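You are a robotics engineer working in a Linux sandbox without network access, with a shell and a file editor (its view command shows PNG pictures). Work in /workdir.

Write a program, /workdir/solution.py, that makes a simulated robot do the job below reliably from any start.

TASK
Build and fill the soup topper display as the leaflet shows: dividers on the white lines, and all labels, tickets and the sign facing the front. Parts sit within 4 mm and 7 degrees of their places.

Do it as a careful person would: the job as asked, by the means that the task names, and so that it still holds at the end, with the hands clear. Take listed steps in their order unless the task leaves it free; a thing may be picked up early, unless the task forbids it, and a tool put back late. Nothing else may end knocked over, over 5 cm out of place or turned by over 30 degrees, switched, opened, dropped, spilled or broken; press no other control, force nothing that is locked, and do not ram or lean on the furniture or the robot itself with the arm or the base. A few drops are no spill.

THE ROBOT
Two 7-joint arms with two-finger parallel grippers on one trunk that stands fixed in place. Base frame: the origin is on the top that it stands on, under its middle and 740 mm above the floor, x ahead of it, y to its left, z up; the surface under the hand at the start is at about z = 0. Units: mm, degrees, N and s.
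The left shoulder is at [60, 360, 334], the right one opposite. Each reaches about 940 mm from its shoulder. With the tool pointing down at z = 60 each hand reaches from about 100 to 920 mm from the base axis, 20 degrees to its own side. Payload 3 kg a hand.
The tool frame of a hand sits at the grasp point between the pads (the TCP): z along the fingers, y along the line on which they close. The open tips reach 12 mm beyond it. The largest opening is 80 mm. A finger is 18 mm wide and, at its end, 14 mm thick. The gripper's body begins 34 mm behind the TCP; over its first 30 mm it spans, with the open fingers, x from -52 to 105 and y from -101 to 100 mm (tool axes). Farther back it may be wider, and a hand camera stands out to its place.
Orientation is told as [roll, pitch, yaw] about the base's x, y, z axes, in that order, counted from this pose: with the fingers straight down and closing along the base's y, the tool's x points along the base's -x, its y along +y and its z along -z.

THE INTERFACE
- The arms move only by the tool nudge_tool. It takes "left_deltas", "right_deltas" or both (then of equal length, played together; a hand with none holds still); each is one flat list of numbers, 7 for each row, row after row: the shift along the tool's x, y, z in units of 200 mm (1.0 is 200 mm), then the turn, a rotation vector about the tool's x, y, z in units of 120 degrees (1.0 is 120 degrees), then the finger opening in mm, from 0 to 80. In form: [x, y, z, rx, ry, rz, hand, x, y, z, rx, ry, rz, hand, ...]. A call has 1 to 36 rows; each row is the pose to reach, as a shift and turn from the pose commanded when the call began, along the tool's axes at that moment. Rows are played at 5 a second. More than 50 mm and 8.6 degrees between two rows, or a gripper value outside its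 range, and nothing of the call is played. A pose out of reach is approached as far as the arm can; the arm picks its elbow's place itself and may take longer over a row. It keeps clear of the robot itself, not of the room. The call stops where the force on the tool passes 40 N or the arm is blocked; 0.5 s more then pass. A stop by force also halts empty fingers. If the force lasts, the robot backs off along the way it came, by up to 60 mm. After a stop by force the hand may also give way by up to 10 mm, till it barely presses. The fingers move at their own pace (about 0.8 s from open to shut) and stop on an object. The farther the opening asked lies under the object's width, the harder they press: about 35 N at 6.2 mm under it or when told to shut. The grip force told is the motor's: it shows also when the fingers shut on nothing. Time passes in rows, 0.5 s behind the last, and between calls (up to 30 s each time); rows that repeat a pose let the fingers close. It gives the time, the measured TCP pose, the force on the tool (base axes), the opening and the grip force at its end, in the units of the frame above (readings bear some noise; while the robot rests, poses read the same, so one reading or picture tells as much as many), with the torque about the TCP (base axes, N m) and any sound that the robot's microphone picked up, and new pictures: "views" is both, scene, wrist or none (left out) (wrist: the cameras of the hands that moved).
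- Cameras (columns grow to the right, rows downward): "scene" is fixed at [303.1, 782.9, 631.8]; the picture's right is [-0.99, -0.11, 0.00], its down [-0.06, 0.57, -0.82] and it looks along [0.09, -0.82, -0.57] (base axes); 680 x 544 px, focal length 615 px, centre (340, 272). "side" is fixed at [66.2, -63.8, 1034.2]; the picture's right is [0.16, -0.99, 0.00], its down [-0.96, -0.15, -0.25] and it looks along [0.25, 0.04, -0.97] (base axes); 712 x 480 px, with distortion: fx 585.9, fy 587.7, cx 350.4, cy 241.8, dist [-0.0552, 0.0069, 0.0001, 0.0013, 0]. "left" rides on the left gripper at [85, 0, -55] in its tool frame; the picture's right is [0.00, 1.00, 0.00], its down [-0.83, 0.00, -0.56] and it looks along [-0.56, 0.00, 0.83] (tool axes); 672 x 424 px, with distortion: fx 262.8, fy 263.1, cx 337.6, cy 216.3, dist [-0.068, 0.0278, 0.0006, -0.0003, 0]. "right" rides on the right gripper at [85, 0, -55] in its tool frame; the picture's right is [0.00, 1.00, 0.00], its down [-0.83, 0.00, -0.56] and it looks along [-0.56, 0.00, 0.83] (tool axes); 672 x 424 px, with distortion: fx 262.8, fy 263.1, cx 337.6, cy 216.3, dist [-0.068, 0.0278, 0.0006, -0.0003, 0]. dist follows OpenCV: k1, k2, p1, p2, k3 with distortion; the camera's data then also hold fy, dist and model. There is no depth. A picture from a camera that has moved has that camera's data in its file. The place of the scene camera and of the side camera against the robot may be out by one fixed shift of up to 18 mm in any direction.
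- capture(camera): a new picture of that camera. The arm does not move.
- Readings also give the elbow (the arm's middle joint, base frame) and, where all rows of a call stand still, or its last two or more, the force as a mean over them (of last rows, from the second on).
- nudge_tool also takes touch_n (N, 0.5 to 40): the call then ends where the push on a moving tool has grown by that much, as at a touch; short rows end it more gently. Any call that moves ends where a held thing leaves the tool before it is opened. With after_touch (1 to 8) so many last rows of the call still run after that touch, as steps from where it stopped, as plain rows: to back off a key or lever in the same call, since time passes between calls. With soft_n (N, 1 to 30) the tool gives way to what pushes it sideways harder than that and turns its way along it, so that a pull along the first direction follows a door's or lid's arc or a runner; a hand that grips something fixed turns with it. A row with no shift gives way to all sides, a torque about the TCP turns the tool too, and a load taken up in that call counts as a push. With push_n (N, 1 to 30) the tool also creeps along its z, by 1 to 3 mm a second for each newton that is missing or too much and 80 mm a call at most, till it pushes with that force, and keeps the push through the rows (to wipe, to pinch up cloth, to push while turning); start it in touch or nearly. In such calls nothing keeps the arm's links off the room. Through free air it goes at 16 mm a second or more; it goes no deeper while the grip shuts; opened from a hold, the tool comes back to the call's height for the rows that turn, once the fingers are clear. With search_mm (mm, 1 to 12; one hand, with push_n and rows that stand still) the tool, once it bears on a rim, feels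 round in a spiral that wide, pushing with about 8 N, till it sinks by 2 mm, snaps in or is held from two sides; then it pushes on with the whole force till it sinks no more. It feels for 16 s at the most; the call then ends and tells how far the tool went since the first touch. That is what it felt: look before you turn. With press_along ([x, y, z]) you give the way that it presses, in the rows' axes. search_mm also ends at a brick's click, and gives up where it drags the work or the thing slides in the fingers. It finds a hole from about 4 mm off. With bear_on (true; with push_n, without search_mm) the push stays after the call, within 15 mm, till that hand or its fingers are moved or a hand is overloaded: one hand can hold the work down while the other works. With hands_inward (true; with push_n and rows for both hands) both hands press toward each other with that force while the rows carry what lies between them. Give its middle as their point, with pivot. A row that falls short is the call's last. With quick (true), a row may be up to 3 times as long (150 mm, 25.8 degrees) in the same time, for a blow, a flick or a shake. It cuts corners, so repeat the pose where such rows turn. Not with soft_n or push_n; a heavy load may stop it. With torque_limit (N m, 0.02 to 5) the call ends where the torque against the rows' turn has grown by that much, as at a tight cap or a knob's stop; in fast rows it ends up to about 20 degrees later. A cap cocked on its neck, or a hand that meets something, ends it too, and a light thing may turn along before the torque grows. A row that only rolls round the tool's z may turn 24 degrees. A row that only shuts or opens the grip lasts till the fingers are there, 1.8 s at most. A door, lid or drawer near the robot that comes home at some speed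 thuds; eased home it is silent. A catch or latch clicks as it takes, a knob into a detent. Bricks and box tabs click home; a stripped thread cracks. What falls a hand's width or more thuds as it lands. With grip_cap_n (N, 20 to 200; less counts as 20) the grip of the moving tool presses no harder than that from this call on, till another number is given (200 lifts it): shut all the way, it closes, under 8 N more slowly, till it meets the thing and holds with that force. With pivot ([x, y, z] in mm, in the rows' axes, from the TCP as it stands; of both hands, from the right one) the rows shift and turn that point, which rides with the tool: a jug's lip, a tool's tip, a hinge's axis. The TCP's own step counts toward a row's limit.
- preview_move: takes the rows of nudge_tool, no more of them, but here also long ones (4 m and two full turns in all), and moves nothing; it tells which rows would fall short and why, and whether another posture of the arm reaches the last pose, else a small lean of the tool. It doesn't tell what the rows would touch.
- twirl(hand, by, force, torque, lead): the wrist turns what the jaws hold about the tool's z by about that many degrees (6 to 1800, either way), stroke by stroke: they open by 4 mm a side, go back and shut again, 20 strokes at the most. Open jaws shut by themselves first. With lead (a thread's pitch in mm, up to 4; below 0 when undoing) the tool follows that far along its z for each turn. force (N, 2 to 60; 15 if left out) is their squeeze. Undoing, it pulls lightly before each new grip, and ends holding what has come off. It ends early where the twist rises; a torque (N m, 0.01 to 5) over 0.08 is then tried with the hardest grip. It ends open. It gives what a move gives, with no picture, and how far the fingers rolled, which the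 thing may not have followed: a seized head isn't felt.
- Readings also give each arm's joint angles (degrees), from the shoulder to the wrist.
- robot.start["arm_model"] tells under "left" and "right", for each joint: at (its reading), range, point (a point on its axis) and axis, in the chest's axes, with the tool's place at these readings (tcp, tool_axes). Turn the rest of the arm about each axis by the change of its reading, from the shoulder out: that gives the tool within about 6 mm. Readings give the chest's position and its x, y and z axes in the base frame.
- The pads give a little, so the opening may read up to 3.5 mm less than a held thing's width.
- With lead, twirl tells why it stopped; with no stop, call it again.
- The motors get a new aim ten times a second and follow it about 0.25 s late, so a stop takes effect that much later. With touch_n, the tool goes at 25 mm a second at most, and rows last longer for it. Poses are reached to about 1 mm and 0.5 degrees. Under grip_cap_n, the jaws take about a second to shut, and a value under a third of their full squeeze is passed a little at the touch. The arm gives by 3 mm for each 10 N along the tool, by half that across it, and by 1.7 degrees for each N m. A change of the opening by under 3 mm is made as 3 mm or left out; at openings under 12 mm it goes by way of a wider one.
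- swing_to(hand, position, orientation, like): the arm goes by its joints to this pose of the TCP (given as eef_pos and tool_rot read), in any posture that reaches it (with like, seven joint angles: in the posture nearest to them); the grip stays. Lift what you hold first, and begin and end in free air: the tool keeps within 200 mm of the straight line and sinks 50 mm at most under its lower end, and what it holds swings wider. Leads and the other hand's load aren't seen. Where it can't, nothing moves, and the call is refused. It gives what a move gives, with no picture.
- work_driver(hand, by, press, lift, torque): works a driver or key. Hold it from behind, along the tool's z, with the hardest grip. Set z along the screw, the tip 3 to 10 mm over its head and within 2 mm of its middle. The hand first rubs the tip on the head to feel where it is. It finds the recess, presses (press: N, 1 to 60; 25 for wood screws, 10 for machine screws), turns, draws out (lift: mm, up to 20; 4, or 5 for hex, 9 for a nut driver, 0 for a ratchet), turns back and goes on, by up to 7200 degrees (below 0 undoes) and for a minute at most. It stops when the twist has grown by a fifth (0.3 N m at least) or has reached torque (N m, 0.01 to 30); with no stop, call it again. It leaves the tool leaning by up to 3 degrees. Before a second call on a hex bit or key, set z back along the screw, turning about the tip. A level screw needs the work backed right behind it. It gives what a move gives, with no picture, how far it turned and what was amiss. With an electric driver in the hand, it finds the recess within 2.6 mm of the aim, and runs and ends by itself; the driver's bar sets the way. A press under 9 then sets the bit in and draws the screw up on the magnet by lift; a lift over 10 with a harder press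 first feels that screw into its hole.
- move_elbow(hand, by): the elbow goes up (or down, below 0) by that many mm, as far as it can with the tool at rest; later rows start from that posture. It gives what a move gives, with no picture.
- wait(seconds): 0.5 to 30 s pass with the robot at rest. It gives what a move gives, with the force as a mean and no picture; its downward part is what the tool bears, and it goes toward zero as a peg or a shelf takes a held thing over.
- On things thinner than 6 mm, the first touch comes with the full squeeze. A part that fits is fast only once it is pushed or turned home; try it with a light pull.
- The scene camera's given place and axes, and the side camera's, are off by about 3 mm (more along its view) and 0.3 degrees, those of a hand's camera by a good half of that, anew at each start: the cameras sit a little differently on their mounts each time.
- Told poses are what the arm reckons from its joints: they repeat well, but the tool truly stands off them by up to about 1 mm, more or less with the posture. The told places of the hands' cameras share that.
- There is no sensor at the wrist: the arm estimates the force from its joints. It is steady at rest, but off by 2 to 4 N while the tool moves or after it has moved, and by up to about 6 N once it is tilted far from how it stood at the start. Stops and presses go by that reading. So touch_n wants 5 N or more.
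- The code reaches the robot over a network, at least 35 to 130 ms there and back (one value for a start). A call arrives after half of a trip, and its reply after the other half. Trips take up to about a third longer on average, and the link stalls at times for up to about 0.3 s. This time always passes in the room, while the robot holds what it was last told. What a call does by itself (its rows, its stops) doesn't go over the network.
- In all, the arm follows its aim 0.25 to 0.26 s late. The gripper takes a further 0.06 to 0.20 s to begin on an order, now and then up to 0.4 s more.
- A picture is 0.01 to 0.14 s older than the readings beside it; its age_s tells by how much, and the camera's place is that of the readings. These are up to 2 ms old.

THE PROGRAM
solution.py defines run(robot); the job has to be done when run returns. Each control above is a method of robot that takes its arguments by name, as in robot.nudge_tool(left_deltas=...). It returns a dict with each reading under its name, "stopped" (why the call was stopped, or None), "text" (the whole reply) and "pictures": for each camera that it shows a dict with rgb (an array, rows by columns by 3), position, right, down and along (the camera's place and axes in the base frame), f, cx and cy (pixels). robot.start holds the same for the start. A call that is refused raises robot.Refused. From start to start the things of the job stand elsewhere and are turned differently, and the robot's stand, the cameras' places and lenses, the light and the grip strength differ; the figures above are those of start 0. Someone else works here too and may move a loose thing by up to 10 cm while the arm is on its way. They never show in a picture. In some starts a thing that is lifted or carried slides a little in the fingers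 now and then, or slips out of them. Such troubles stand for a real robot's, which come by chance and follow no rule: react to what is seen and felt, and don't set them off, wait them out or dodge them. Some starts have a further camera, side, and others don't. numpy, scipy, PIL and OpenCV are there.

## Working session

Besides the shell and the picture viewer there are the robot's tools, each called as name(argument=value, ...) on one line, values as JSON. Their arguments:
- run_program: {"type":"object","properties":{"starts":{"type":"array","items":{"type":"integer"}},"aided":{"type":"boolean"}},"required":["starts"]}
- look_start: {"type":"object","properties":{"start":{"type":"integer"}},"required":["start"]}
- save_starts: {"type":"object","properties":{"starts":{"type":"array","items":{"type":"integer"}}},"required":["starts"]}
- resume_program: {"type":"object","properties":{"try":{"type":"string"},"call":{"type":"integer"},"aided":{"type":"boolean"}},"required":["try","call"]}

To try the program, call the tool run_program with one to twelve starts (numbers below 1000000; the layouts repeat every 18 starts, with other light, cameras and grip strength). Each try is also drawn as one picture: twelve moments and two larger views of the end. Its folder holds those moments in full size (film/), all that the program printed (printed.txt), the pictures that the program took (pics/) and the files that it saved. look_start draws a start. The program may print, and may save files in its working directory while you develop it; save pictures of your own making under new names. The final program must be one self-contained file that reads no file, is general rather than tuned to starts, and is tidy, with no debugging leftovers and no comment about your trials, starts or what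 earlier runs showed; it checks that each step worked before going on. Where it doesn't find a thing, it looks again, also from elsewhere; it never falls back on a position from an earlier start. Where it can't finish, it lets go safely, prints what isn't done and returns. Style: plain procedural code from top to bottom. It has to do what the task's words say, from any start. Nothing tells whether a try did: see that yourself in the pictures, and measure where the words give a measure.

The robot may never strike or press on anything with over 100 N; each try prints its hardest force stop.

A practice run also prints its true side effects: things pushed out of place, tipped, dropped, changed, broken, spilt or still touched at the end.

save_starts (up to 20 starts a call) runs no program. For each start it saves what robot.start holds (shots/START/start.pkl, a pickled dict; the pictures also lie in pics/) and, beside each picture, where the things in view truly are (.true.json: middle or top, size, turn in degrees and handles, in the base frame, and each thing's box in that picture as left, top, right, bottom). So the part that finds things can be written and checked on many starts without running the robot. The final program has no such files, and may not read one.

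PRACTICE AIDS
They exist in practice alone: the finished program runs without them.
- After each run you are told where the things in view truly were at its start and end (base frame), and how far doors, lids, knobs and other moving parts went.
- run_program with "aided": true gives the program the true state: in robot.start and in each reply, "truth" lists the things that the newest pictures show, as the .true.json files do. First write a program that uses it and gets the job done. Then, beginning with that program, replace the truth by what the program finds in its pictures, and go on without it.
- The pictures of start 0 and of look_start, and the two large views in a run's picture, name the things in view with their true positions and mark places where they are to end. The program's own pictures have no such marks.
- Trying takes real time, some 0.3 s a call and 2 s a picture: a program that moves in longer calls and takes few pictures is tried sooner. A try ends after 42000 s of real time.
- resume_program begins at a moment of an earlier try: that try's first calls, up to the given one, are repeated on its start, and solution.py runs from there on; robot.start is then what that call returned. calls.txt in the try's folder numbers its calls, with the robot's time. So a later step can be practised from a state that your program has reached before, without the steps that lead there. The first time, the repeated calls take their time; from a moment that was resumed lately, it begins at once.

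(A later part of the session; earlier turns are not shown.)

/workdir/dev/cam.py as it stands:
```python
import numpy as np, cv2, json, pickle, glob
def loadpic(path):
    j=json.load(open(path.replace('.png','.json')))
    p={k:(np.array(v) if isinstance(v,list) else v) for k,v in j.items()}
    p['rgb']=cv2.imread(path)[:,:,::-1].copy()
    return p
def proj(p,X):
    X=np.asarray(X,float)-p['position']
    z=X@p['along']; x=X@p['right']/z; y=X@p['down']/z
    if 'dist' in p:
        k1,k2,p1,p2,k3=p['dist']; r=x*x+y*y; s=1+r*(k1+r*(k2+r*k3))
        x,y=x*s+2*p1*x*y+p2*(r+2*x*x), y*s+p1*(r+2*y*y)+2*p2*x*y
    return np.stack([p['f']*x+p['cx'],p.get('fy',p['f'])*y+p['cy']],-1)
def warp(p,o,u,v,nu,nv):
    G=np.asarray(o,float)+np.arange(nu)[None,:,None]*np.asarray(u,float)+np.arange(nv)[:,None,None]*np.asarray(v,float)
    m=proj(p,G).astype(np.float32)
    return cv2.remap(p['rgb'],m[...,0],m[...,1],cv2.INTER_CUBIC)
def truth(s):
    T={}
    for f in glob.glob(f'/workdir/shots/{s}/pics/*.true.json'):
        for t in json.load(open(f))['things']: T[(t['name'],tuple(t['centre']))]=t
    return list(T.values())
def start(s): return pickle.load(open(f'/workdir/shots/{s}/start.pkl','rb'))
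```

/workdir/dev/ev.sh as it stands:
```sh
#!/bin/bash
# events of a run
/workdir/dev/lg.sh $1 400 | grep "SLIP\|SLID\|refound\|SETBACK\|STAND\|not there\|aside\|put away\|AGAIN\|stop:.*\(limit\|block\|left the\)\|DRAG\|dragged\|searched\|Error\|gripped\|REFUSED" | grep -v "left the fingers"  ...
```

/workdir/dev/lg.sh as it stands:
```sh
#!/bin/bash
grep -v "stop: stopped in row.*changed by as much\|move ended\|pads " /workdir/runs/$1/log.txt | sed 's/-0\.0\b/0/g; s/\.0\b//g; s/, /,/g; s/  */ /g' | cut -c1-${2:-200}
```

```bash
cd /workdir && cat dev/p6*.py
```

```text
# ---------------------------------------------------------------- finding the things

SURVEY = {"left": [(430, 280, 400, 0, 30, 0), (420, 190, 380, 0, 10, -90)],
          "right": [(430, -280, 400, 0, 30, 0), (420, -200, 380, 0, 15, 90), (450, -250, 370, 0, 10, 170)]}
SECOND_SURVEY = {"left": [(480, 200, 420, 0, 20, -140), (430, 120, 420, 0, 35, -30)],
                 "right": [(430, -120, 420, 0, 35, 30), (430, -300, 400, 0, 20, -70)]}


def bench(cell):
    """Least and most x and y of the bench that the base stands on."""
    x, y = cell.bench_middle
    return (max(x + FRONT_EDGE, 0), x + BACK_WALL), (y + RIGHT_WALL, y + LEFT_EDGE)


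def around(cell, point, reach):
    return [(max(low, middle - reach), min(high, middle + reach)) for middle, (low, high) in zip(point, bench(cell))]


def first_look(cell, stations):
    """Pictures from high above, taken before anything is known of the bench."""
    views = []
    for hand in SIDE:
        for station in stations[hand]:
            if move(cell, hand, [np.array(station, float)]):
                views.append(look(cell, hand))
        move(cell, hand, [np.array([450, 340 * SIDE[hand], 420, 0, 0, 0], float)])
        calibrate(cell, hand, [view for view in views if view.hand == hand])
    return views


def calibrate(cell, hand, views):
    """Find how the hand's camera truly sits, from where its pictures show the finger pads."""
    found = []
    for view in views:
        pads = new_thing("pads", Record(edges=pad_edges(view.opening), solids=[]))
        bare = Record(**{**vars(view), "fingers": [], "camera": view.told})
        pose, support = fit(cell, [bare], pads, view.tool, (3, 3, 4, 0.01, 0.01, 0.3), view.told, (14, 7, 3, 2, 1.5))
        change = np.linalg.inv(view.told) @ view.tool @ np.linalg.inv(pose) @ view.told
        log("  pads", hand, np.round(vec(change), 2).tolist(), "%.2f" % support)  #dev
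        if support > 0.4:
            found.append(np.r_[change[:3, 3], Rotation.from_matrix(change[:3, :3]).as_rotvec(degrees=True)])
    if found:
        cell.correction[hand] = frame(*np.median(found, 0).reshape(2, 3))
    for view in views:
        view.camera = view.told @ cell.correction[hand]


def fit_base(cell, views, guess, spread=STANDING):
    pose, support = fit(cell, views, cell.base, guess, spread, reaches=(3, 2, 1.5))
    if support < 0.55:
        known, cell.base.pose = cell.base.pose, None
        rough = fit(cell, views, new_thing("plate", PLATE), guess, STANDING, reaches=(14, 9, 5, 3))[0]
        cell.base.pose = known
        return max((pose, support), fit(cell, views, cell.base, rough, spread, reaches=(3, 2, 1.5)),
                   key=lambda pair: pair[1])
    return pose, support


def find_base(cell, views):
    plate = new_thing("plate", PLATE)
    rough = search(cell, views, plate, ((120, 700), (-400, 400)), count=3)
    if rough is None or colour_match(cell, views, plate, rough)[0] < 0.6:
        return None
    turns = [rough @ frame(angles=(0, 0, turn)) for turn in (0, 90, 180, 270)]
    return level(max((fit_base(cell, views, turn) for turn in turns), key=lambda pair: pair[1])[0])


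def find_block(cell, views):
    rough = search(cell, views, cell.block, bench(cell), count=2)
    if rough is None or colour_match(cell, views, cell.block, rough)[0] < 0.6:
        return None
    pose = level(fit(cell, views, cell.block, rough, STANDING, reaches=(10, 6, 4, 2.5, 2))[0])
    ways = pose @ FLIPS[:2]
    if cell.block.last_pose is not None:
        return min(ways, key=lambda way: gap(way, cell.block.last_pose)[1])
    sign = new_thing("sign", SIGN)
    return max(ways, key=lambda way: colour_match(cell, views, sign, way @ STAND)[0])


def find_leaflet(cell, views):
    rough = search(cell, views, cell.leaflet, bench(cell), count=3)
    if rough is None or colour_match(cell, views, cell.leaflet, rough)[0] < 0.6:
        return None
    return level(fit(cell, views, cell.leaflet, rough, STANDING, reaches=(20, 14, 8, 4, 3))[0])


def find_furniture(cell, views):
    """Look in the pictures for the base, the leaflet and the block; True if none is lost any more."""
    for thing, finder in ((cell.base, find_base), (cell.leaflet, find_leaflet), (cell.block, find_block)):
        if thing.pose is None:
            pose = finder(cell, views)
            if pose is None:
                return False
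            put(cell, thing, pose)
            log("  found", thing.name, pose[:3, 3], yaw(pose))  #dev
        if cell.bench_middle is None:
            cell.bench_middle = cell.base.pose[:2, 3].copy()
    return True


def stock_block(cell, views):
    """Note the parts that stand in the block's holders; the tickets are told by their colours."""
    parts = [(new_thing("divider", DIVIDER), place) for place in RAILS] + [(new_thing("sign", SIGN), STAND)]
    tickets = [new_thing(colour + " ticket", kind) for colour, kind in TICKETS.items()]
    matches = [[colour_match(cell, views, ticket, cell.block.pose @ holder)[0] for holder in HOLDERS]
               for ticket in tickets]
    parts += [(tickets[i], HOLDERS[j]) for i, j in zip(*linear_sum_assignment(matches, maximize=True))]
    log("  tickets", np.round(matches, 2).tolist())  #dev
    for thing, place in parts:
        thing.on, thing.place = cell.block, place
        put(cell, thing, cell.block.pose @ place)
        cell.things.append(thing)


def find_standing(cell, views, thing):
    """Look in the pictures for a product that stands somewhere on the bench."""
    pose = search(cell, views, thing, bench(cell), count=3)
    match, seen = (0, 0) if pose is None else colour_match(cell, views, thing, pose)
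    if match > 0.65 and seen > 80:
        thing.views = list(views)
        put(cell, thing, level(fit(cell, views, thing, pose, STANDING, reaches=(3, 2, 2))[0]))
        log("  found", thing.name, pose[:3, 3], yaw(pose), "match %.2f" % match, int(seen), err(cell, thing, thing.pose))  #dev


def take_stock(cell):
    """Find everything at the start; False if the base, the leaflet or the block is not to be seen."""
    views = []
    for stations in (SURVEY, SECOND_SURVEY):
        views += first_look(cell, stations)
        if find_furniture(cell, views):
            if not any(thing.on is cell.block for thing in cell.things):
                stock_block(cell, views)
            for thing in cell.things:
                if thing.pose is None:
                    find_standing(cell, views, thing)
            if all(thing.pose is not None for thing in cell.things):
                break
    return cell.block.pose is not None


def view_from(cell, target, bearing):
    """A close picture of a point by the working hand, which looks along the bearing; or None."""
    hand = cell.working
    for pitch, nearest in ((-12, 250), (10, 250), (35, 290)):
        turned = frame(angles=(0, pitch, bearing)) @ DOWN
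        camera = turned @ cell.mount[hand]
        distance = max(nearest, (safe_height(cell) + camera[2, 3] - target[2]) / -camera[2, 2])
        tool = frame(target - apply(camera, (0, 0, distance))) @ turned
        if strain(cell, hand, tool) < np.inf:
            with suppress(NoWay):
                travel(cell, hand, station_of(cell, hand, tool), onward=[])
                return look(cell, hand)
    return None


def look_around(cell, target, bearings, count):
    """Pictures of a point from the first few bearings that can be reached, by either hand."""
    views = {}
    for hand in (cell.working, OTHER[cell.working]):
        for bearing in bearings:
            if len(views) < count and bearing not in views:
                take_over(cell, hand)
                view = view_from(cell, target, bearing)
                if view is not None:
                    views[bearing] = view
    return list(views.values())


def survey(cell):
    """Pictures of the whole bench."""
    views = []
    for hand in SIDE:
        take_over(cell, hand)
        for station in SURVEY[hand] + SECOND_SURVEY[hand]:
            with suppress(NoWay):
                travel(cell, hand, station)
                views.append(look(cell, hand))
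    return views


def find_anyhow(cell, views, thing, region):
    """The pose, standing, lying or leaning, that explains the pictures best; or None."""
    kind, heart, scene, best, least = thing.kind, frame(thing.kind.heart), obstacles(cell, thing), None, 0.9
    guesses = [pose for pose in map(seat_pose, fixed_seats(cell, thing))
               if colour_match(cell, views, thing, pose)[0] > 0.4]
    for rough in search_all_ways(cell, views, thing, region, guesses):
        guesses += flips_of(kind, rough)
    for guess in guesses:
        pose, support = fit(cell, views, thing, guess, (6, 6, 6, 8, 8, 8), guess @ heart, (8, 5, 3, 2, 1.5, 1.5))
        (match, seen), room = colour_match(cell, views, thing, pose), load_room(scene, kind, pose)
        score = support + match * min(1, seen / 300) - 4 * print_misfit(cell, views, thing, pose)
        score += 0.03 * pose[2, 2] - 0.03 * max(0, -3 - room, room - 5)  # it neither sinks into things nor floats
        log("    might be", apply(pose, kind.middle), "up", pose[2, :3], "support %.2f match %.2f %d print %.3f room %d score %.2f" % (support, match, seen, print_misfit(cell, views, thing, pose), room, score), err(cell, thing, pose))  #dev
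        if score > least and support > 0.35:
            best, least = pose, score
    return best


def find_nearby(cell, thing, target):
    """Look for a lost part or product from close by; True if it is found."""
    for _ in range(3):
        views = look_around(cell, np.r_[target[:2], 20], (0, 100, -100, 180, 50, -50, 140, -140), 4)
        if not views:
            return False
        for carrier in (cell.base, cell.block):
            if np.linalg.norm((carrier.pose[:3, 3] - target)[:2]) < 180:
                locate_carrier(cell, views, carrier)
        pose = find_anyhow(cell, views, thing, around(cell, target, 190))
        if pose is None:
            check_around(cell, views)
            return False
        target, looked_at = apply(pose, thing.kind.heart), target
        if np.linalg.norm((target - looked_at)[:2]) < 60:
            break
    if thing.kind is DIVIDER:  # it looks the same every way round
        pose = min(flips_of(DIVIDER, pose), key=lambda way: (not is_upright(way), sum(gap(way, thing.last_pose))))
    put(cell, thing, settled(thing.kind, pose))
    thing.views = views
    check_around(cell, views, thing)
    for carrier in (cell.base, cell.block):
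        place = np.linalg.inv(carrier.pose) @ straightened(pose)
        if is_upright(pose) and place[2, 3] > 5 and (np.abs(place[:2, 3]) < carrier.kind.size[:2] / 2).all():
            thing.on, thing.place = carrier, place
    log("  refound", thing.name, apply(pose, thing.kind.middle), "up", pose[2, :3], thing.on and thing.on.name, err(cell, thing, pose))  #dev
    return True


def places_to_look(cell, thing):
    """Where a lost thing may be: first where it was, then wherever its colour shows on the whole bench."""
    if thing.last_pose is not None:
        yield apply(thing.last_pose, thing.kind.heart)
    places = []
    for rough in search_all_ways(cell, survey(cell), thing, bench(cell), []):
        place = apply(rough, thing.kind.heart)
        if all(np.linalg.norm(place - other) > 80 for other in places):
            places.append(place)
            yield place


def find_lost(cell):
    """Find again whatever is lost."""
    lost = [thing for thing in cell.things if thing.pose is None]
    if lost:
        draw_up(cell)
    if any(not thing.kind.grips for thing in lost) and not find_furniture(cell, survey(cell)):
        raise Setback("the base or the block is not to be seen")
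    for thing in lost:
        if thing.pose is None and not any(find_nearby(cell, thing, place) for place in places_to_look(cell, thing)):
            raise Setback("the " + thing.name + " is not to be seen")
    if any(thing.pose is None for thing in cell.things):
        raise Setback("more things have moved")


def check_around(cell, views, *but):
    """Notice products on the bench that are no longer where they were; True if all are."""
    moved = []
    for thing in others(cell, *but):
        if is_product(thing) and thing.on is None and thing.hand is None:
            match, seen = colour_match(cell, views, thing, thing.pose)
            if match < 0.5 and seen > 300:
                log("  not there any more:", thing.name, thing.pose[:3, 3], round(match, 2), int(seen))  #dev
                moved.append(thing)
    for thing in moved:
        lose(thing)
    return not moved


def fit_in_seat(cell, views, thing):
    """Fit a thing that stands on the base or the block; it may be off along its slot, and lean across it."""
    guess, spread = thing.on.pose @ thing.place, (0.7, 1.5, 0.7, 0.5, 3, 1.5)
    if thing.kind is DIVIDER:
        spread = (10, 0.7, 0.7, 2.5, 1, 0.7)
    elif is_product(thing):
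        spread = (4, 3, 0.7, 0.7, 0.7, 10)
    found = [fit(cell, views, thing, guess, spread, guess, (8, 5, 3, 2, 1.5))]
    if found[0][1] < 0.75:
        axes = [np.linspace(-2.5, 2.5, 15) * size if size > 1 else [0] for size in spread]
        found += [fit(cell, views, thing, guess, spread, guess, (3, 2, 1.5), start)
                  for view in views for start in best_shifts(cell, view, thing, guess, guess, axes)]
    return max(found, key=lambda pair: pair[1] - 0.005 * sum(gap(pair[0], guess)))


def locate_carrier(cell, views, carrier):
    """Measure the base or the block, which may have been pushed; gives its pose."""
    guess = level(carrier.pose)
    if carrier is cell.base:
        pose, support = fit_base(cell, views, guess, (10, 10, 0.5, 0.1, 0.1, 5))
    else:
        pose, support = fit(cell, views, carrier, guess, (10, 10, 0.3, 0.03, 0.03, 5))
    log("   ", carrier.name, pose[:3, 3], round(yaw(pose), 2), "support", "%.2f swell %.2f" % (support, fit.swell))  #dev
    if support < 0.4:
        carrier.pose = None
        raise Setback("the " + carrier.name + " is not where it was")
    put(cell, carrier, pose)
    return pose


def locate(cell, views, thing):
    """Measure a thing from close by. If it has a carrier, that has been measured in the same pictures."""
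    if thing.on is not None:
        pose, support = fit_in_seat(cell, views, thing)
    elif is_upright(thing.pose) and is_product(thing):
        if colour_match(cell, views, thing, thing.pose)[0] < 0.5:
            thing.views = []
        thing.views = thing.views[-8:] + views
        images = votes(cell, thing.views, thing, apply(thing.pose, thing.kind.middle))
        guess = best_turn(thing.views, images, thing.kind, level(thing.pose))[1]
        pose, support = fit(cell, views, thing, guess, (25, 25, 0.05, 0.03, 0.03, 20))
    else:
        pose, support = fit(cell, views, thing, thing.pose, (3, 3, 0.5, 1, 1, 3), frame(apply(thing.pose, thing.kind.heart)))
        pose = settled(thing.kind, pose)
    match, seen = colour_match(cell, views, thing, pose)
    log("   ", thing.name, pose[:3, 3], yaw(pose), "support %.2f match %.2f %d" % (support, match, seen), err(cell, thing, pose))  #dev
    if support < 0.4 or (is_product(thing) and match < 0.4 and seen > 300):
        lose(thing)
        raise Setback("the " + thing.name + " is not where it was")
    put(cell, thing, pose)


def look_at(cell, hand, thing):
    """Take a picture from where the hand is, and measure a thing in it; False if something else has moved."""
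    view = look(cell, hand)
    unchanged = check_around(cell, [view], thing)
    if thing.on is not None:
        locate_carrier(cell, [view], thing.on)
    locate(cell, [view], thing)
    return unchanged


def inspect(cell):
    """Measure all that stands on the base, from its front right and its front left."""
    views = look_around(cell, apply(cell.base.pose, (0, 0, 45)), (40, -40, 20, -20, 65, -65), 2)
    poses = [locate_carrier(cell, [view], cell.base) for view in views]
    check_around(cell, views)
    for view, pose in zip(views, poses):
        view.camera = cell.base.pose @ np.linalg.inv(pose) @ view.camera
    for thing in others(cell):
        if thing.on is cell.base and sum(len(outline(cell, view, thing, thing.pose)) for view in views) > 30:
            locate(cell, views, thing)


def locate_load(cell, view, thing):
    """Measure how a thing sits in the fingers; True if the picture clearly tells that it has slid."""
    guess, spin = view.tool @ thing.in_tool, 12 if thing.kind is BOTTLE else 0.05
    pose, support = fit(cell, [view], thing, guess, (0.05, 0.05, 0.05, 0.05, 0.05, spin), view.tool, (4, 3, 2, 1.5))
    steps, spread = np.arange(-9, 9.1), (3, 0.5, 3, 0.4, 3, spin)
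    starts = best_shifts(cell, view, thing, pose, view.tool, (steps, [0], steps, [0], steps, [0]))
    moved, better = max((fit(cell, [view], thing, pose, spread, view.tool, (3, 2, 1.5), start) for start in starts),
                        key=lambda pair: pair[1] - 0.005 * sum(gap(pair[0], pose)))
    edges = outline(cell, view, thing, pose)
    pixels, _, normals = edge_normals(view, edges, pose)
    across = np.abs(((project(view, apply(moved, edges[:, :3])) - pixels) * normals).sum(1))
    slid = better > max(0.4, support + 0.03) and np.mean(across > 3.5) > 0.15
    log("    held", thing.name, "%.2f %.2f" % (support, better), vec(np.linalg.inv(view.tool) @ moved @ np.linalg.inv(thing.in_tool)), "px", np.percentile(across, 85) if len(across) else 0, "SLID" * int(slid), err(cell, thing, pose), err(cell, thing, moved) * int(slid))  #dev
    put(cell, thing, moved if slid else pose)
    thing.in_tool = np.linalg.inv(view.tool) @ thing.pose
    return slid
```

```bash
cd /workdir && ls runs | tail -8; dev/ev.sh 017_start10 150 | head -70; cat dev/t34.py; cat dev/off.py
```

```text
016_start10
016_start13
016_start3
016_start6
017_start10
017_start13
017_start3
017_start6
[20] gripped 4 30.8 [0.1,-0.4,-0.1]
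[45] gripped 4 31 [-0.1,0.3,-0.2]
[49] stop 5 (right hand): the held thing left the tool; the commanded pose is now the measured one
[49] SLIP divider [319.5,162.7,69.2] 0
[63] refound divider [307.4,203.8,20] up [0,0.9,0.5] None ERR [-0.6,-0.2,0] -0.2 tilt 61.4/61
[63] STAND UP divider
[66] DRAG divider right [307.4,203.8,41,0,0,0] [324.6,162.2,41,0,0,0] 37.7
[69] dragged [324.4,162.2,35.7,0.1,0.2,0.2] [-1.1,0.1,1.9]
[84] refound divider [321.8,158.3,10.7] up [0,0.9,-0.4] None ERR [-0.2,-0.7,0.7] -0.1 tilt 115.9/115
[91] STAND UP divider
[94] DRAG divider right [321.8,158.3,30.7,0,0,45] [395.7,127.7,30.7,0,0,45] -21
[97] stop 5 (right hand): at 40 N 
[97] dragged [344.5,149,24.9,0.4,-0.1,44.9] [0,-0.4,-0.7]
[128] refound divider [336.3,152.3,8.7] up [0,1,-0.3] None ERR [0.3,-0.7,0.7] 0.4 tilt 108/108
[135] STAND UP divider
[141] DRAG divider right [336.3,152.3,26.4,0,0,45] [368.1,120.4,26.4,0,0,45] -29.7
[144] dragged [368.7,119.7,15.8,0.1,0.1,45.3] [0,0.1,3.8]
[159] refound divider [343.2,147.4,3.2] up [0,1,0] None ERR [-0.8,-0.6,1.2] -0.1 tilt 89.2/90
[166] STAND UP divider
[172] DRAG divider right [343.2,147.4,16.5,0,0,45] [384.8,130.2,16.5,0,0,45] -26.6
[175] dragged [384.9,131.3,16,0.1,0,45.2] [-2.3,1.4,8]
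[191] refound divider [380.6,133.7,3.2] up [0,1,0] None ERR [-0.4,-0.3,1.2] -0.5 tilt 87.5/90
[198] STAND UP divider
[198] aside: divider [368,29.5,10.8]
[208] gripped 4 30.9 [1.1,1.7,0.9]
[209] stop 5 (right hand): the held thing left the tool; the commanded pose is now the measured one
[209] SLIP divider [368.4,30.1,49.6] 0
[225] refound divider [367.6,29.2,30.3] up [0,0,1] base ERR [-1.4,-0.8,-0.7] 0.2 tilt 0.9/1
[225] STAND UP divider
[225] aside: divider [367.7,29.5,11.3]
[231] gripped 4 31.2 [-0.9,1.1,-0.4]
[249] STAND UP divider
[295] gripped 36.9 31.2 [-1.6,-0.2,-0.3]
[301] held divider 0.40 0.85 [0.6,0.1,1.5,0.1,-0.2,0.1] px 4.5 SLID ERR [0.8,0.6,1.2] 5.5 tilt 89.7/90 ERR [0.3,0.6,-0.2] 5.4 tilt 89.6/90
[315] STAND UP divider
[361] gripped 36.9 30.9 [-0.7,-0.5,0.5]
[377] STAND UP divider
[427] gripped 36.9 31.5 [-1,1,-0.4]
[428] stop 4 (right hand): the held thing left the tool; the commanded pose is now the measured one
[428] SLIP divider [474.3,-494.7,26.3] 1.3
[436] stop 7 (right hand): at 40 N 
[436] SETBACK the right hand was stopped on its way
[441] stop 8 (right hand): at 40 N 
[441] SETBACK the right hand was stopped on its way
[446] stop 7 (right hand): at 40 N 
[446] SETBACK the right hand was stopped on its way
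[451] stop 7 (right hand): at 40 N 
[451] SETBACK the right hand was stopped on its way
# dry recovery from a recorded find_anyhow call: RUN:call ... [v]
from dry import *
off.VERB='v' in sys.argv
for a in sys.argv[1:]:
  if a=='v': continue
  run,call=a.split(':')
  for n,f,cell,v,t in snaps(run,'find_anyhow'):
    if n!=int(call): continue
    V=off.VERB; off.VERB=False; p=find_anyhow(cell,cell.views,t,*cell.args[0]); off.VERB=V; put(cell,t,settled(t.kind,p))
    for o in cell.things:
        if o.pose is None: o.pose=o.last_pose
    R=Fake(int(run.split('start')[1])%18); R.start=cell.robot.start; R.r=dict(cell.readings); cell.robot=R; out=[]; t0=time.time()
    cell.parked={h:tool_now(cell,h)[2,3]>420 for h in SIDE}; cell.working='left' if cell.parked['right'] else 'right'
    blind(R,out); off.lose=lambda t:None
    try: r=off.stand_up(cell,t)
    except Setback as e: r=e
    print(a,t.name,r,out,'%ds'%(time.time()-t0)); break
import sys,time; sys.path.insert(0,'/workdir/dev')
import glob as _g
for _f in sorted(_g.glob('/workdir/dev/p[0-9]_*.py')): exec(compile(open(_f).read(),_f,'exec'))
from load import load
from cam import truth
def mkcell(start):
    cell=SimpleNamespace(readings=start,grey={},correction={h:np.eye(4) for h in SIDE},mount={},opening={'left':80,'right':80},shoulder={'left':np.array([60,360,334.]),'right':np.array([60,-360,334.])})
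    for h in SIDE: cell.mount[h]=np.linalg.inv(tool_now(cell,h))@told_camera(start['pictures'][h])
    cell.base,cell.block,cell.leaflet=new_thing('base',BASE),new_thing('block',BLOCK),new_thing('leaflet',LEAFLET)
    cell.things=[cell.base,cell.block,cell.leaflet,new_thing('mast',MAST,np.eye(4))]+[new_thing('foot',ARM_FOOT,frame((60,y,0))) for y in (360,-360)]
    return cell
def views_of(cell,R):
    V=[]
    for n,kw,r in R:
        if n=='capture': V.append(make_view(cell,kw['camera'],r['pictures'][kw['camera']])); V[-1].truth=r.get('truth')
        elif isinstance(r,dict) and 'left_eef_pos' in r: cell.readings=r
    return V
def yaw(p): return float(np.degrees(np.arctan2(p[1,0],p[0,0])))
def draw(cell,v,things=None,z=2,allc=False):
    im=cv2.resize(np.clip((v.rgb*v.gain)[...,::-1]*125,0,255).astype(np.uint8),None,fx=z,fy=z,interpolation=cv2.INTER_CUBIC)
    for t in things or others(cell):
        P=t.kind.cloud if t.kind.colour is None else outline(cell,v,t,t.pose)[:,:3]
        for a in project(v,apply(t.pose,P)):
            if abs(a).max()<2000: cv2.circle(im,tuple(np.int32(((a+.5)*z-.5)*16)),12,(255,255,0),-1,cv2.LINE_AA,4)
    return im[::-1,::-1]
def log(*a):
    if VERB: print(*[np.round(x,1).tolist() if isinstance(x,(np.ndarray,float)) else x for x in a])
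VERB=False
_src=open('/workdir/dev/rec.py').read(); exec(_src[_src.index('def vec'):_src.index('def _snap')])
KINDS={'base':BASE,'block':BLOCK,'leaflet':LEAFLET,'mast':MAST,'arm foot':ARM_FOOT,'divider':DIVIDER,'sign':SIGN,**PRODUCTS,**{c+' ticket':k for c,k in TICKETS.items()}}
def snaps(run,which=None):
    """yields (call number, function, cell, view, thing) as they stood when the function was called"""
    R=load(run); n=0; start=R[0][2]; rd=start; pic={}; tr=None; shots={}
    for name,kw,r in R[1:]:
        if name.startswith('snap:'):
            if which and name[5:]!=which: continue
            cell=new_cell(SimpleNamespace(start=start,truth=tr)); cell.readings=rd
            cell.correction,cell.grey,cell.bench_middle=kw['correction'],kw['grey'],kw['bench']
            cell.things=[new_thing(t[0],KINDS[t[0]],t[1]) for t in kw['things']]
            for th,t in zip(cell.things,kw['things']):
                th.on=None if t[2] is None else cell.things[t[2]]; th.place,th.hand,th.in_tool,th.grip=t[3:7]; th.grip=Record(**th.grip) if isinstance(th.grip,dict) else th.grip
                for q,v in t[7].items(): setattr(th,q,v)
            cell.base,cell.block,cell.leaflet=cell.things[:3]; cell.args=kw['args']
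            cell.views=[]
            for m,camera in kw.get('views',[]):
                cell.readings=shots[m][1]; cell.views.append(make_view(cell,*list(shots[m][0].items())[0])); cell.views[-1].camera=camera
            cell.readings=rd
            yield n,name[5:],cell,make_view(cell,kw['hand'],pic[kw['hand']]),cell.things[kw['thing']]
        elif isinstance(r,dict):
            n+=1; tr=r.get('truth') or tr
            if name=='capture': pic.update(r['pictures']); shots[n]=(r['pictures'],rd)
            elif 'left_eef_pos' in r: rd=r
def crop(im,view,pts,z=2,m=40):
    H,W=im.shape[:2]; p=(project(view,pts)+.5)*z; p=np.c_[W-p[:,0],H-p[:,1]]
    a=np.clip(np.int32(p.min(0)-m),0,None); b=np.int32(p.max(0)+m); return im[a[1]:b[1],a[0]:b[0]]
def sheet(name,ims,cols):
    H=max(i.shape[0] for i in ims);W=max(i.shape[1] for i in ims)
    o=np.zeros(((len(ims)+cols-1)//cols*H,cols*W,3),np.uint8)
    for k,i in enumerate(ims): o[k//cols*H:k//cols*H+i.shape[0],k%cols*W:k%cols*W+i.shape[1]]=i
    cv2.imwrite('/workdir/view/'+name+'.png',o)
```

```bash
cd /workdir && dev/ev.sh 017_start13 150 | head -70; cat dev/dry.py; dev/lg.sh 017_start10 220 | awk -F'[][]' '$2>=249 && $2<=296' | cut -c1-200 | head -70
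```

```text
[20] gripped 4 30 [1.1,-0.5,2.3]
[24] SLIP divider [357,122.9,47.2] 17.9
[38] refound divider [355.8,156.6,5.4] up [0,-1,0] None ERR [-0.2,-0.4,3.4] 0.2 tilt 90.1/90
[38] STAND UP divider
[44] DRAG divider left [355.8,152.5,18.7,0,20,-90] [400.8,152.5,18.7,0,20,-90] -8.1
[47] dragged [400.9,152.3,18.5,-0.2,19.9,-89.8] [-1.8,0.4,7.1]
[68] refound divider [390.8,156.1,4.1] up [0,-1,0] None ERR [-0.2,0.1,2.1] 0.2 tilt 92.7/90
[76] STAND UP divider
[78] DRAG divider left [395.7,151.3,21,0,35,-45] [420.7,151.3,21,0,35,-45] -10.3
[81] dragged [420.9,150.6,19.3,-0.2,35.2,-45] [-2.9,-1.7,8.7]
[102] refound divider [415.2,156.1,4.5] up [0,-1,0] None ERR [0.2,0.1,2.5] 0.2 tilt 91.6/90
[110] STAND UP divider
[124] gripped 36.8 30.1 [1.2,1.2,1.2]
[132] gripped 4 30.2 [-1.9,-0.9,2.2]
[135] put away divider [334,211.3,10.9] 0
[161] gripped 4 29.3 [-1.3,-1.5,1.9]
[185] gripped 4 30.3 [-0.2,-0.4,2.2]
[211] gripped 4 30 [0.7,-0.8,2.3]
[214] SLIP divider [370.9,-28.1,51.7] 17.9
[230] refound divider [371.7,-28.4,41] up [0.2,0,1] None ERR [-0.3,0.6,1] 1.1 tilt 10.5/11
[230] STAND UP divider
[246] gripped 4 29.8 [-0.4,-2.2,1.4]
[252] held divider 0.71 0.91 [0.4,-0.1,2.7,0.1,1.8,0.1] px 3.5 SLID ERR [-1.1,0.4,0.4] 0 tilt 0.3/0 ERR [-1.3,0.3,-2.4] -0.1 tilt 2/0
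[258] searched: [-0.4,-0.5,-1.2] [-0.7,-0.7,1.5]
[276] gripped 4 30 [0.1,-0.2,1.4]
[279] SLIP divider [340.3,149.1,70.4] 17.9
[294] refound divider [350.5,178.2,11.5] up [0,-0.9,0.3] None ERR [-0.5,0.2,2.5] 0.9 tilt 70.8/110
[294] STAND UP divider
[300] DRAG divider right [350.5,178.2,27.3,0,0,45] [382.3,146.4,27.3,0,0,45] 1.5
[302] stop 12 (right hand): at 40 N 
[303] dragged [382.1,146.4,17.2,0.1,-0.2,45] [-1.5,-0.3,0.2]
[319] refound divider [358.4,168.2,5.3] up [0,-1,0] None ERR [-0.6,0.2,3.3] 0.2 tilt 90.1/90
[326] STAND UP divider
[330] DRAG divider left [358.4,164.1,18.7,0,20,-90] [381.5,154.5,18.7,0,20,-90] 0.9
[333] dragged [381.6,153.1,18.5,-0.2,20,-90.1] [-1.5,-0.2,7.3]
[354] refound divider [378.5,159.7,4.3] up [0,-1,0] None ERR [-0.5,0.7,2.3] 0.3 tilt 92.1/90
[362] STAND UP divider
[364] DRAG divider left [378.5,159.7,17.3,0,0,45] [401.6,150.1,17.3,0,0,45] -14.4
[367] dragged [401.7,150,16.3,0.1,-0.1,44.9] [-2.1,1.8,9.1]
[388] refound divider [399,150.4,4.3] up [0,-1,0] None ERR [0,0.4,2.3] 0.2 tilt 92.5/90
[396] STAND UP divider
[396] aside: divider [368.3,80.5,11.6]
[405] gripped 4 30.3 [0.4,-1.7,1.2]
[426] STAND UP divider
[455] aside: sign [421.9,289.6,9.6]
[462] gripped 6.1 29.8 [0.1,-1,1.2]
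[466] SLIP sign [436.2,102.1,59] 20
[525] refound sign [401,-127.3,82.4] up [0.6,-0.3,-0.8] None ERR [-1,0.7,2.4] 168.4 tilt 139.9/140
[525] STAND UP sign
[540] gripped 8 30.3 [-0.8,-2.5,2.4]
[544] SETBACK there is no clear way for the left hand
[544] put away sign [560.8,-436.9,80.2] 327.1
[544] put away sign [635.8,-461.9,80.2] 329
[544] put away sign [537.2,-494,80.2] 332.7
[544] put away sign [537.1,-379.8,80.2] 332.7
[553] SETBACK the sign is not where it was
[559] stop 11 (right hand): at 55 N 
[559] SETBACK the right hand was stopped on its way
[564] stop 11 (right hand): at 67 N 
[564] SETBACK the right hand was stopped on its way
[569] stop 11 (right hand): at 50 N 
[569] SETBACK the right hand was stopped on its way
[574] stop 11 (right hand): at 66 N 
[574] SETBACK the right hand was stopped on its way
[579] stop 11 (right hand): at 54 N 
[579] SETBACK the right hand was stopped on its way
[584] stop 11 (right hand): at 66 N 
[584] SETBACK the right hand was stopped on its way
# planner dry run: perfect perception, no physics, rough IK
import off; from off import *
import cam
from scipy.spatial.transform import Rotation as Rot
def fk(m,q):
    T=np.eye(4); ax=[];pt=[]
    for a,p,d in zip(m['axis'],m['point'],np.subtract(q,m['at'])):
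        a=np.array(a);p=np.array(p); ax.append(T[:3,:3]@a); pt.append(apply(T,p))
        M=np.eye(4); M[:3,:3]=Rot.from_rotvec(a*d,degrees=True).as_matrix(); M[:3,3]=p-M[:3,:3]@p; T=T@M
    E=np.eye(4); E[:3,:3]=np.array(m['tool_axes']).T; E[:3,3]=m['tcp']; return T@E,np.array(ax),np.array(pt)
def ik(m,q,goal):
    goal=frame((0,0,-334))@goal; lo,hi=np.array(m['range']).T; q=np.array(q,float)
    for it in range(25):
        T,ax,pt=fk(m,q); e=np.r_[goal[:3,3]-T[:3,3],200*Rot.from_matrix(goal[:3,:3]@T[:3,:3].T).as_rotvec()]
        if np.linalg.norm(e)<.5 and it>2: return q,True
        J=np.c_[np.cross(ax,T[:3,3]-pt),200*ax].T; P=J.T@np.linalg.inv(J@J.T+30*np.eye(6))
        g=np.cross(ax,pt[3]-pt)[:,2]*(np.arange(7)<3)/1500-np.radians(np.maximum(0,q-hi+12)-np.maximum(0,lo+12-q))
        q=np.clip(q+np.degrees(np.clip(P@e+(np.eye(7)-P@J)@g*(it<3),-.3,.3)),lo,hi)
    return q,np.linalg.norm(e)<4
class Fake:
    class Refused(Exception): pass
    def __init__(s,k): s.start=cam.start(k); s.r=dict(s.start); s.truth=None; s.n=0; s.cell=None; s.w={'left':0,'right':0}
    def play(s,kw):
        h='left' if 'left_deltas' in kw else 'right'; T=tool_at([*s.r[h+'_eef_pos'],*s.r[h+'_tool_rot']]); q=s.r[h+'_joint angles']; bad=[]
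        for k,row in enumerate(np.reshape(kw[h+'_deltas'],(-1,7))):
            L=np.eye(4); L[:3,3]=row[:3]*200; L[:3,:3]=Rot.from_rotvec(row[3:6]*120,degrees=True).as_matrix(); G=T@L
            q,ok=ik(s.start['arm_model'][h],q,G)
            if not ok: bad.append((k,np.int32(q).tolist()))
        return h,G,q,row[6],bad
    def preview_move(s,**kw):
        bad=s.play(kw)[4]; return {'text':'fall short %s'%bad[:1] if bad else 'ok'}
    def nudge_tool(s,**kw):
        h,G,q,w,bad=s.play(kw); s.n+=1
        if bad: print('   (out of reach',h,np.int32(G[:3,3]),bad[0],')')
        if 'grip_cap_n' in kw: s.w[h]=s.width
        elif w>0: s.w[h]=0
        s.r={**s.r,h+'_eef_pos':G[:3,3],h+'_tool_rot':Rot.from_matrix((G@DOWN)[:3,:3]).as_euler('xyz',degrees=True),h+'_joint angles':q,h+'_grip_width':max(w,s.w[h]),'stopped':None,h+'_elbow':fk(s.start['arm_model'][h],q)[2][3]+(0,0,334)}
        return s.r
    def swing_to(s,hand,position,orientation,like):
        q,ok=ik(s.start['arm_model'][hand],like,tool_at([*position,*orientation])); s.r={**s.r,hand+'_joint angles':q}; return s.r
def setup(cell,k):
    T=cam.truth(k); P=lambda t:frame((*t['centre'][:2],0),(0,0,t['yaw']+90)); get=lambda w:[t for t in T if w in t['name']]
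    d=get('divider'); base=get('display base') or [{'centre':[{0:368}.get(k,0),8],'yaw':-90}]
    put(cell,cell.base,frame((*BASES[k],0))); cell.bench_middle=np.array(BASES[k],float)
    put(cell,cell.block,frame((*np.mean([t['centre'][:2] for t in d],0),0),(0,0,d[0]['yaw']+90))); put(cell,cell.leaflet,P(get('leaflet')[0]))
    for n in PRODUCTS:
        for th,t in zip([x for x in cell.things if x.name==n],get(n.split()[0])): put(cell,th,P(t))
    parts=[(new_thing('divider',DIVIDER),p) for p in RAILS]+[(new_thing('sign',SIGN),STAND)]
    parts+=[(new_thing(c+' ticket',TICKETS[c]),p) for c,p in zip(('red','green','yellow'),HOLDERS)]
    for th,pl in parts: th.on,th.place=cell.block,pl; put(cell,th,cell.block.pose@pl); cell.things.append(th)
    for th in cell.things:
        if th.pose is None: print('   (no truth for',th.name,')'); put(cell,th,frame((BASES[k][0]+200,BASES[k][1]-450,0)))
    return True
import json,os
BASES={}
for k in range(18):
    b=[t for t in cam.truth(k) if 'display base' in t['name']]
    BASES[k]=b[0]['centre'][:2] if b else None
BASES.update({int(k):v for k,v in json.load(open('/workdir/dev/bases.json')).items()} if os.path.exists('/workdir/dev/bases.json') else {})
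def blind(R,out):
    off.look=lambda c,h:Record(camera=np.eye(4))
    for n in ('locate','locate_load'): setattr(off,n,lambda *a,**kw:None)
    off.locate_carrier=lambda c,v,t:t.pose; off.outline=lambda *a:[]; off.check_around=lambda *a:True
    def pk(cell,plan,f=pick_up):
        g=seat_pose(plan.seat); out.append('%s%s%s/%d%s'%(plan.hand[0].upper(),plan.thing.name[:3],'>pass' if plan.next_grip else '' if plan.seat.carrier is cell.base else '>aside',round(plan.take[2][4]),'e' if plan.grip.width==32 else '')); return f(cell,plan)
    def gr(cell,hand,thing,grip,pose,f=grasp): R.width=grip.width; return f(cell,hand,thing,grip,pose)
    def la(cell,t,b,n,f=look_around):
        w=cell.working; v=f(cell,t,b,n); out.append('(%d views)'%len(v)) if len(v)<n else out.append('(sw)') if w!=cell.working else 0; return v
    off.pick_up=pk; off.grasp=gr; off.look_around=la
    def rc(cell,*a,f=draw_up): sys.exc_info()[1] and out.append('SETBACK(%s)'%sys.exc_info()[1]); return f(cell,*a)
    off.draw_up=rc
if __name__=='__main__':
  off.VERB='v' in sys.argv
  for k in [int(a) for a in sys.argv[1:] if a!='v']:
    R=Fake(k); t0=time.time(); out=[]
    off.take_stock=lambda c:setup(c,k); blind(R,out)
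    try: off.run(R)
    except Exception: import traceback; traceback.print_exc()
    print(k,' '.join(out),'%ds'%(time.time()-t0),flush=True)
[249] base [367.8,-42.3,-1.6] -0.2 support 0.93 swell -0.01
[249] base [367.5,-43,-1.4] -0.2 support 0.89 swell -0.00
[249] STAND UP divider
[249] try divider right [335.9,123,13.6,0,0,193.5] [435.5,-8.3,219.8,45,0,0] width 38 cost 122.8 room 0.6
[249] arm cannot follow left [342.2,361.5,342.4] [164,99,-164,171,140,-33,119] 420.1
[249] try divider right [335.9,123,13.6,0,0,193.5] [435.5,-8.2,221.6,33,0,0] width 38 cost 122.8 room 0.6
[249] arm cannot follow left [339.6,402.5,348.5] [101,99,79,171,27,-33,119] 609.6
[249] try divider right [335.9,123,13.6,0,0,193.5] [435.5,-8.3,299.8,45,0,0] width 38 cost 122.8 room 0.6
[249] arm cannot follow left [349.7,255.6,366.8] [-105,-56,164,173,164,67,-209] 299.4
[249] try divider right [335.9,123,13.6,0,0,193.5] [435.5,-8.2,301.6,33,0,0] width 38 cost 122.8 room 0.6
[249] arm cannot follow left [343.1,352.2,375.4] [25,99,90,171,1,-33,119] 615.4
[249] try divider right [335.9,123,13.6,0,0,193.5] [515.5,-8.3,219.8,45,0,0] width 38 cost 122.8 room 0.6
[249] arm cannot follow left [403,255.6,313.4] [23,-9,-8,173,-60,-13,-24] 597.2
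[249] try divider right [335.9,123,13.6,0,0,193.5] [515.5,-8.2,221.6,33,0,0] width 38 cost 122.8 room 0.6
[249] arm cannot follow left [384.7,352.2,333.8] [3,20,19,172,-55,-30,25] 614.3
[249] try divider right [335.9,123,13.6,0,0,193.5] [515.5,-8.3,299.8,45,0,0] width 38 cost 122.8 room 0.6
[250] preview: 5 left hand would fall short: row 4,5 (row 4: joint 7 at its end (1 is at the shoulder); short by 22 mm and 42 degrees; another posture of the arm reaches the last pos
[250] try divider right [335.9,123,13.6,0,0,193.5] [515.5,-8.2,301.6,33,0,0] width 38 cost 122.8 room 0.6
[250] arm cannot follow left [399.7,276.6,362.9] [-59,53,62,173,-1,-33,-45] 597.8
[250] try divider right [335.9,123,13.6,0,0,193.5] [435.5,-8.3,219.8,45,0,0] width 38 cost 122.8 room 0.6
[252] unwound [43,-1,16,145,-18,40,114] [58,-1,1,145,-18,40,114] [43,-1,16,145,-18,40,114] room 30
[253] preview: 22 right hand would fall short: row 6,7,8,9,10,11,12,13,14 (row 6: the arm would meet the robot's body; short by 7 mm and 116 degrees; another posture of the arm
[253] try divider right [335.9,123,13.6,0,0,193.5] [435.5,-8.2,221.6,33,0,0] width 38 cost 122.8 room 0.6
[255] unwound [43,-1,16,145,-18,40,114] [58,-1,1,145,-18,40,114] [43,-1,16,145,-18,40,114] room 30
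[256] preview: 22 right hand would fall short: row 6,7,8,9,10,11,12,13,14 (row 6: the arm would meet the robot's body; short by 7 mm and 115 degrees; another posture of the arm
[256] try divider right [335.9,123,13.6,0,0,193.5] [435.5,-8.3,299.8,45,0,0] width 38 cost 122.8 room 0.6
[257] preview: 3 left hand would fall short: row 2,3 (row 2: the arm would meet the other arm; short by 24 mm and 2 degrees; no clear posture reaches the last pose from here)
[257] try divider right [335.9,123,13.6,0,0,193.5] [435.5,-8.2,301.6,33,0,0] width 38 cost 122.8 room 0.6
[258] preview: 4 left hand would fall short: row 4 (row 4: the arm would meet the other arm; short by 52 mm and 0 degrees; no clear posture reaches the last pose from here; it does wi
[258] try divider right [335.9,123,13.6,0,0,193.5] [515.5,-8.3,219.8,45,0,0] width 38 cost 122.8 room 0.6
[260] unwound [43,-1,16,145,-18,40,114] [58,-1,1,145,-18,40,114] [43,-1,16,145,-18,40,114] room 30
[261] preview: 22 right hand would fall short: row 6,7,8,9,10,11,12,13,14 (row 6: the arm would meet the robot's body; short by 7 mm and 115 degrees; another posture of the arm
[261] try divider right [335.9,123,13.6,0,0,193.5] [515.5,-8.2,221.6,33,0,0] width 38 cost 122.8 room 0.6
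[263] unwound [43,-1,16,145,-18,40,114] [58,-1,1,145,-18,40,114] [43,-1,16,145,-18,40,114] room 30
[264] preview: 22 right hand would fall short: row 6,7,8,9,10,11,12,13,14 (row 6: the arm would meet the robot's body; short by 7 mm and 115 degrees; another posture of the arm
[264] try divider right [335.9,123,13.6,0,0,193.5] [515.5,-8.3,299.8,45,0,0] width 38 cost 122.8 room 0.6
[266] unwound [43,-1,16,145,-18,40,114] [58,-1,1,145,-18,40,114] [43,-1,16,145,-18,40,114] room 30
[267] preview: 22 right hand would fall short: row 6,7,8,9,10,11,12,13,14 (row 6: the arm would meet the robot's body; short by 7 mm and 115 degrees; another posture of the arm
[267] try divider right [335.9,123,13.6,0,0,193.5] [515.5,-8.2,301.6,33,0,0] width 38 cost 122.8 room 0.6
[269] unwound [43,-1,16,145,-18,40,114] [58,-1,1,145,-18,40,114] [43,-1,16,145,-18,40,114] room 30
[270] preview: 22 right hand would fall short: row 6,7,8,9,10,11,12,13,14 (row 6: the arm would meet the robot's body; short by 7 mm and 115 degrees; another posture of the arm
[270] try divider right [335.9,123,13.6,0,0,193.5] [435.5,-8.1,218.1,57,0,0] width 38 cost 122.8 room 0.6
[270] arm cannot follow left [349,259.3,321.4] [-164,99,-164,173,24,-33,-209] 50.6
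[270] try divider right [335.9,123,13.6,0,0,193.5] [435.5,-8.1,298.1,57,0,0] width 38 cost 122.8 room 0.6
[271] preview: 5 left hand would fall short: row 4,5 (row 4: the arm would meet the other arm; short by 127 mm and 240 degrees; no clear posture reaches the last pose from here; it d
[271] try divider right [335.9,123,13.6,0,0,193.5] [515.5,-8.1,218.1,57,0,0] width 38 cost 122.8 room 0.6
[272] preview: 5 left hand would fall short: row 4,5 (row 4: joint 7 at its end (1 is at the shoulder); short by 23 mm and 43 degrees; another posture of the arm reaches the last pos
[272] try divider right [335.9,123,13.6,0,0,193.5] [515.5,-8.1,298.1,57,0,0] width 38 cost 122.8 room 0.6
[273] preview: 5 left hand would fall short: row 4,5 (row 4: joint 7 at its end (1 is at the shoulder); short by 24 mm and 45 degrees; another posture of the arm reaches the last pos
[273] try divider right [335.9,123,13.6,0,0,193.5] [435.5,-8.1,218.1,57,0,0] width 38 cost 122.8 room 0.6
[274] preview: 3 left hand would fall short: row 2,3 (row 2: the arm would meet the other arm; short by 43 mm and 3 degrees; no clear posture reaches the last pose from here; it does
[274] try divider right [335.9,123,13.6,0,0,193.5] [435.5,-8.1,298.1,57,0,0] width 38 cost 122.8 room 0.6
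[275] preview: 3 left hand would fall short: row 2,3 (row 2: the arm would meet the other arm; short by 46 mm and 4 degrees; no clear posture reaches the last pose from here)
[275] try divider right [335.9,123,13.6,0,0,193.5] [515.5,-8.1,218.1,57,0,0] width 38 cost 122.8 room 0.6
[277] unwound [43,-1,16,145,-18,40,114] [58,-1,1,145,-18,40,114] [43,-1,16,145,-18,40,114] room 30
[278] preview: 22 right hand would fall short: row 6,7,8,9,10,11,12,13,14 (row 6: the arm would meet the robot's body; short by 7 mm and 115 degrees; another posture of the arm
[278] try divider right [335.9,123,13.6,0,0,193.5] [515.5,-8.1,298.1,57,0,0] width 38 cost 122.8 room 0.6
[280] unwound [43,-1,16,145,-18,40,114] [58,-1,1,145,-18,40,114] [43,-1,16,145,-18,40,114] room 30
[281] preview: 22 right hand would fall short: row 6,7,8,9,10,11,12,13,14 (row 6: the arm would meet the robot's body; short by 7 mm and 115 degrees; another posture of the arm
[281] try divider right [335.9,123,13.6,0,0,193.5] [514.8,10.7,221.6,33,0,30] width 38 cost 128.4 room 0.6
[281] arm cannot follow left [378.9,309.8,325.5] [-8,52,75,173,-74,-33,109] 550.6
[281] try divider right [335.9,123,13.6,0,0,193.5] [514.8,10.7,301.6,33,0,30] width 38 cost 128.4 room 0.6
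[281] arm cannot follow left [392.5,224.6,357.2] [1,-33,17,173,-51,-2,-20] 548.7
[281] try divider right [335.9,123,13.6,0,0,193.5] [434.8,10.7,218.1,57,0,30] width 38 cost 128.4 room 0.6
[282] preview: 3 left hand would fall short: row 2,3 (row 2: the arm would meet the other arm; short by 112 mm and 6 degrees; no clear posture reaches the last pose from here; it doe
[282] try divider right [335.9,123,13.6,0,0,193.5] [434.8,10.7,298.1,57,0,30] width 38 cost 128.4 room 0.6
[283] preview: 3 left hand would fall short: row 2,3 (row 2: the arm would meet the other arm; short by 120 mm and 6 degrees; no clear posture reaches the last pose from here)
[283] try divider right [335.9,123,13.6,0,0,193.5] [514.8,10.7,218.1,57,0,30] width 38 cost 128.4 room 0.6
[283] try divider right [335.9,123,13.6,0,0,193.5] [514.8,10.7,298.1,57,0,30] width 38 cost 128.4 room 0.6
[283] arm cannot follow left [334.6,386.3,221.9] [-56,-99,70,171,78,115,-30] 91.5
```

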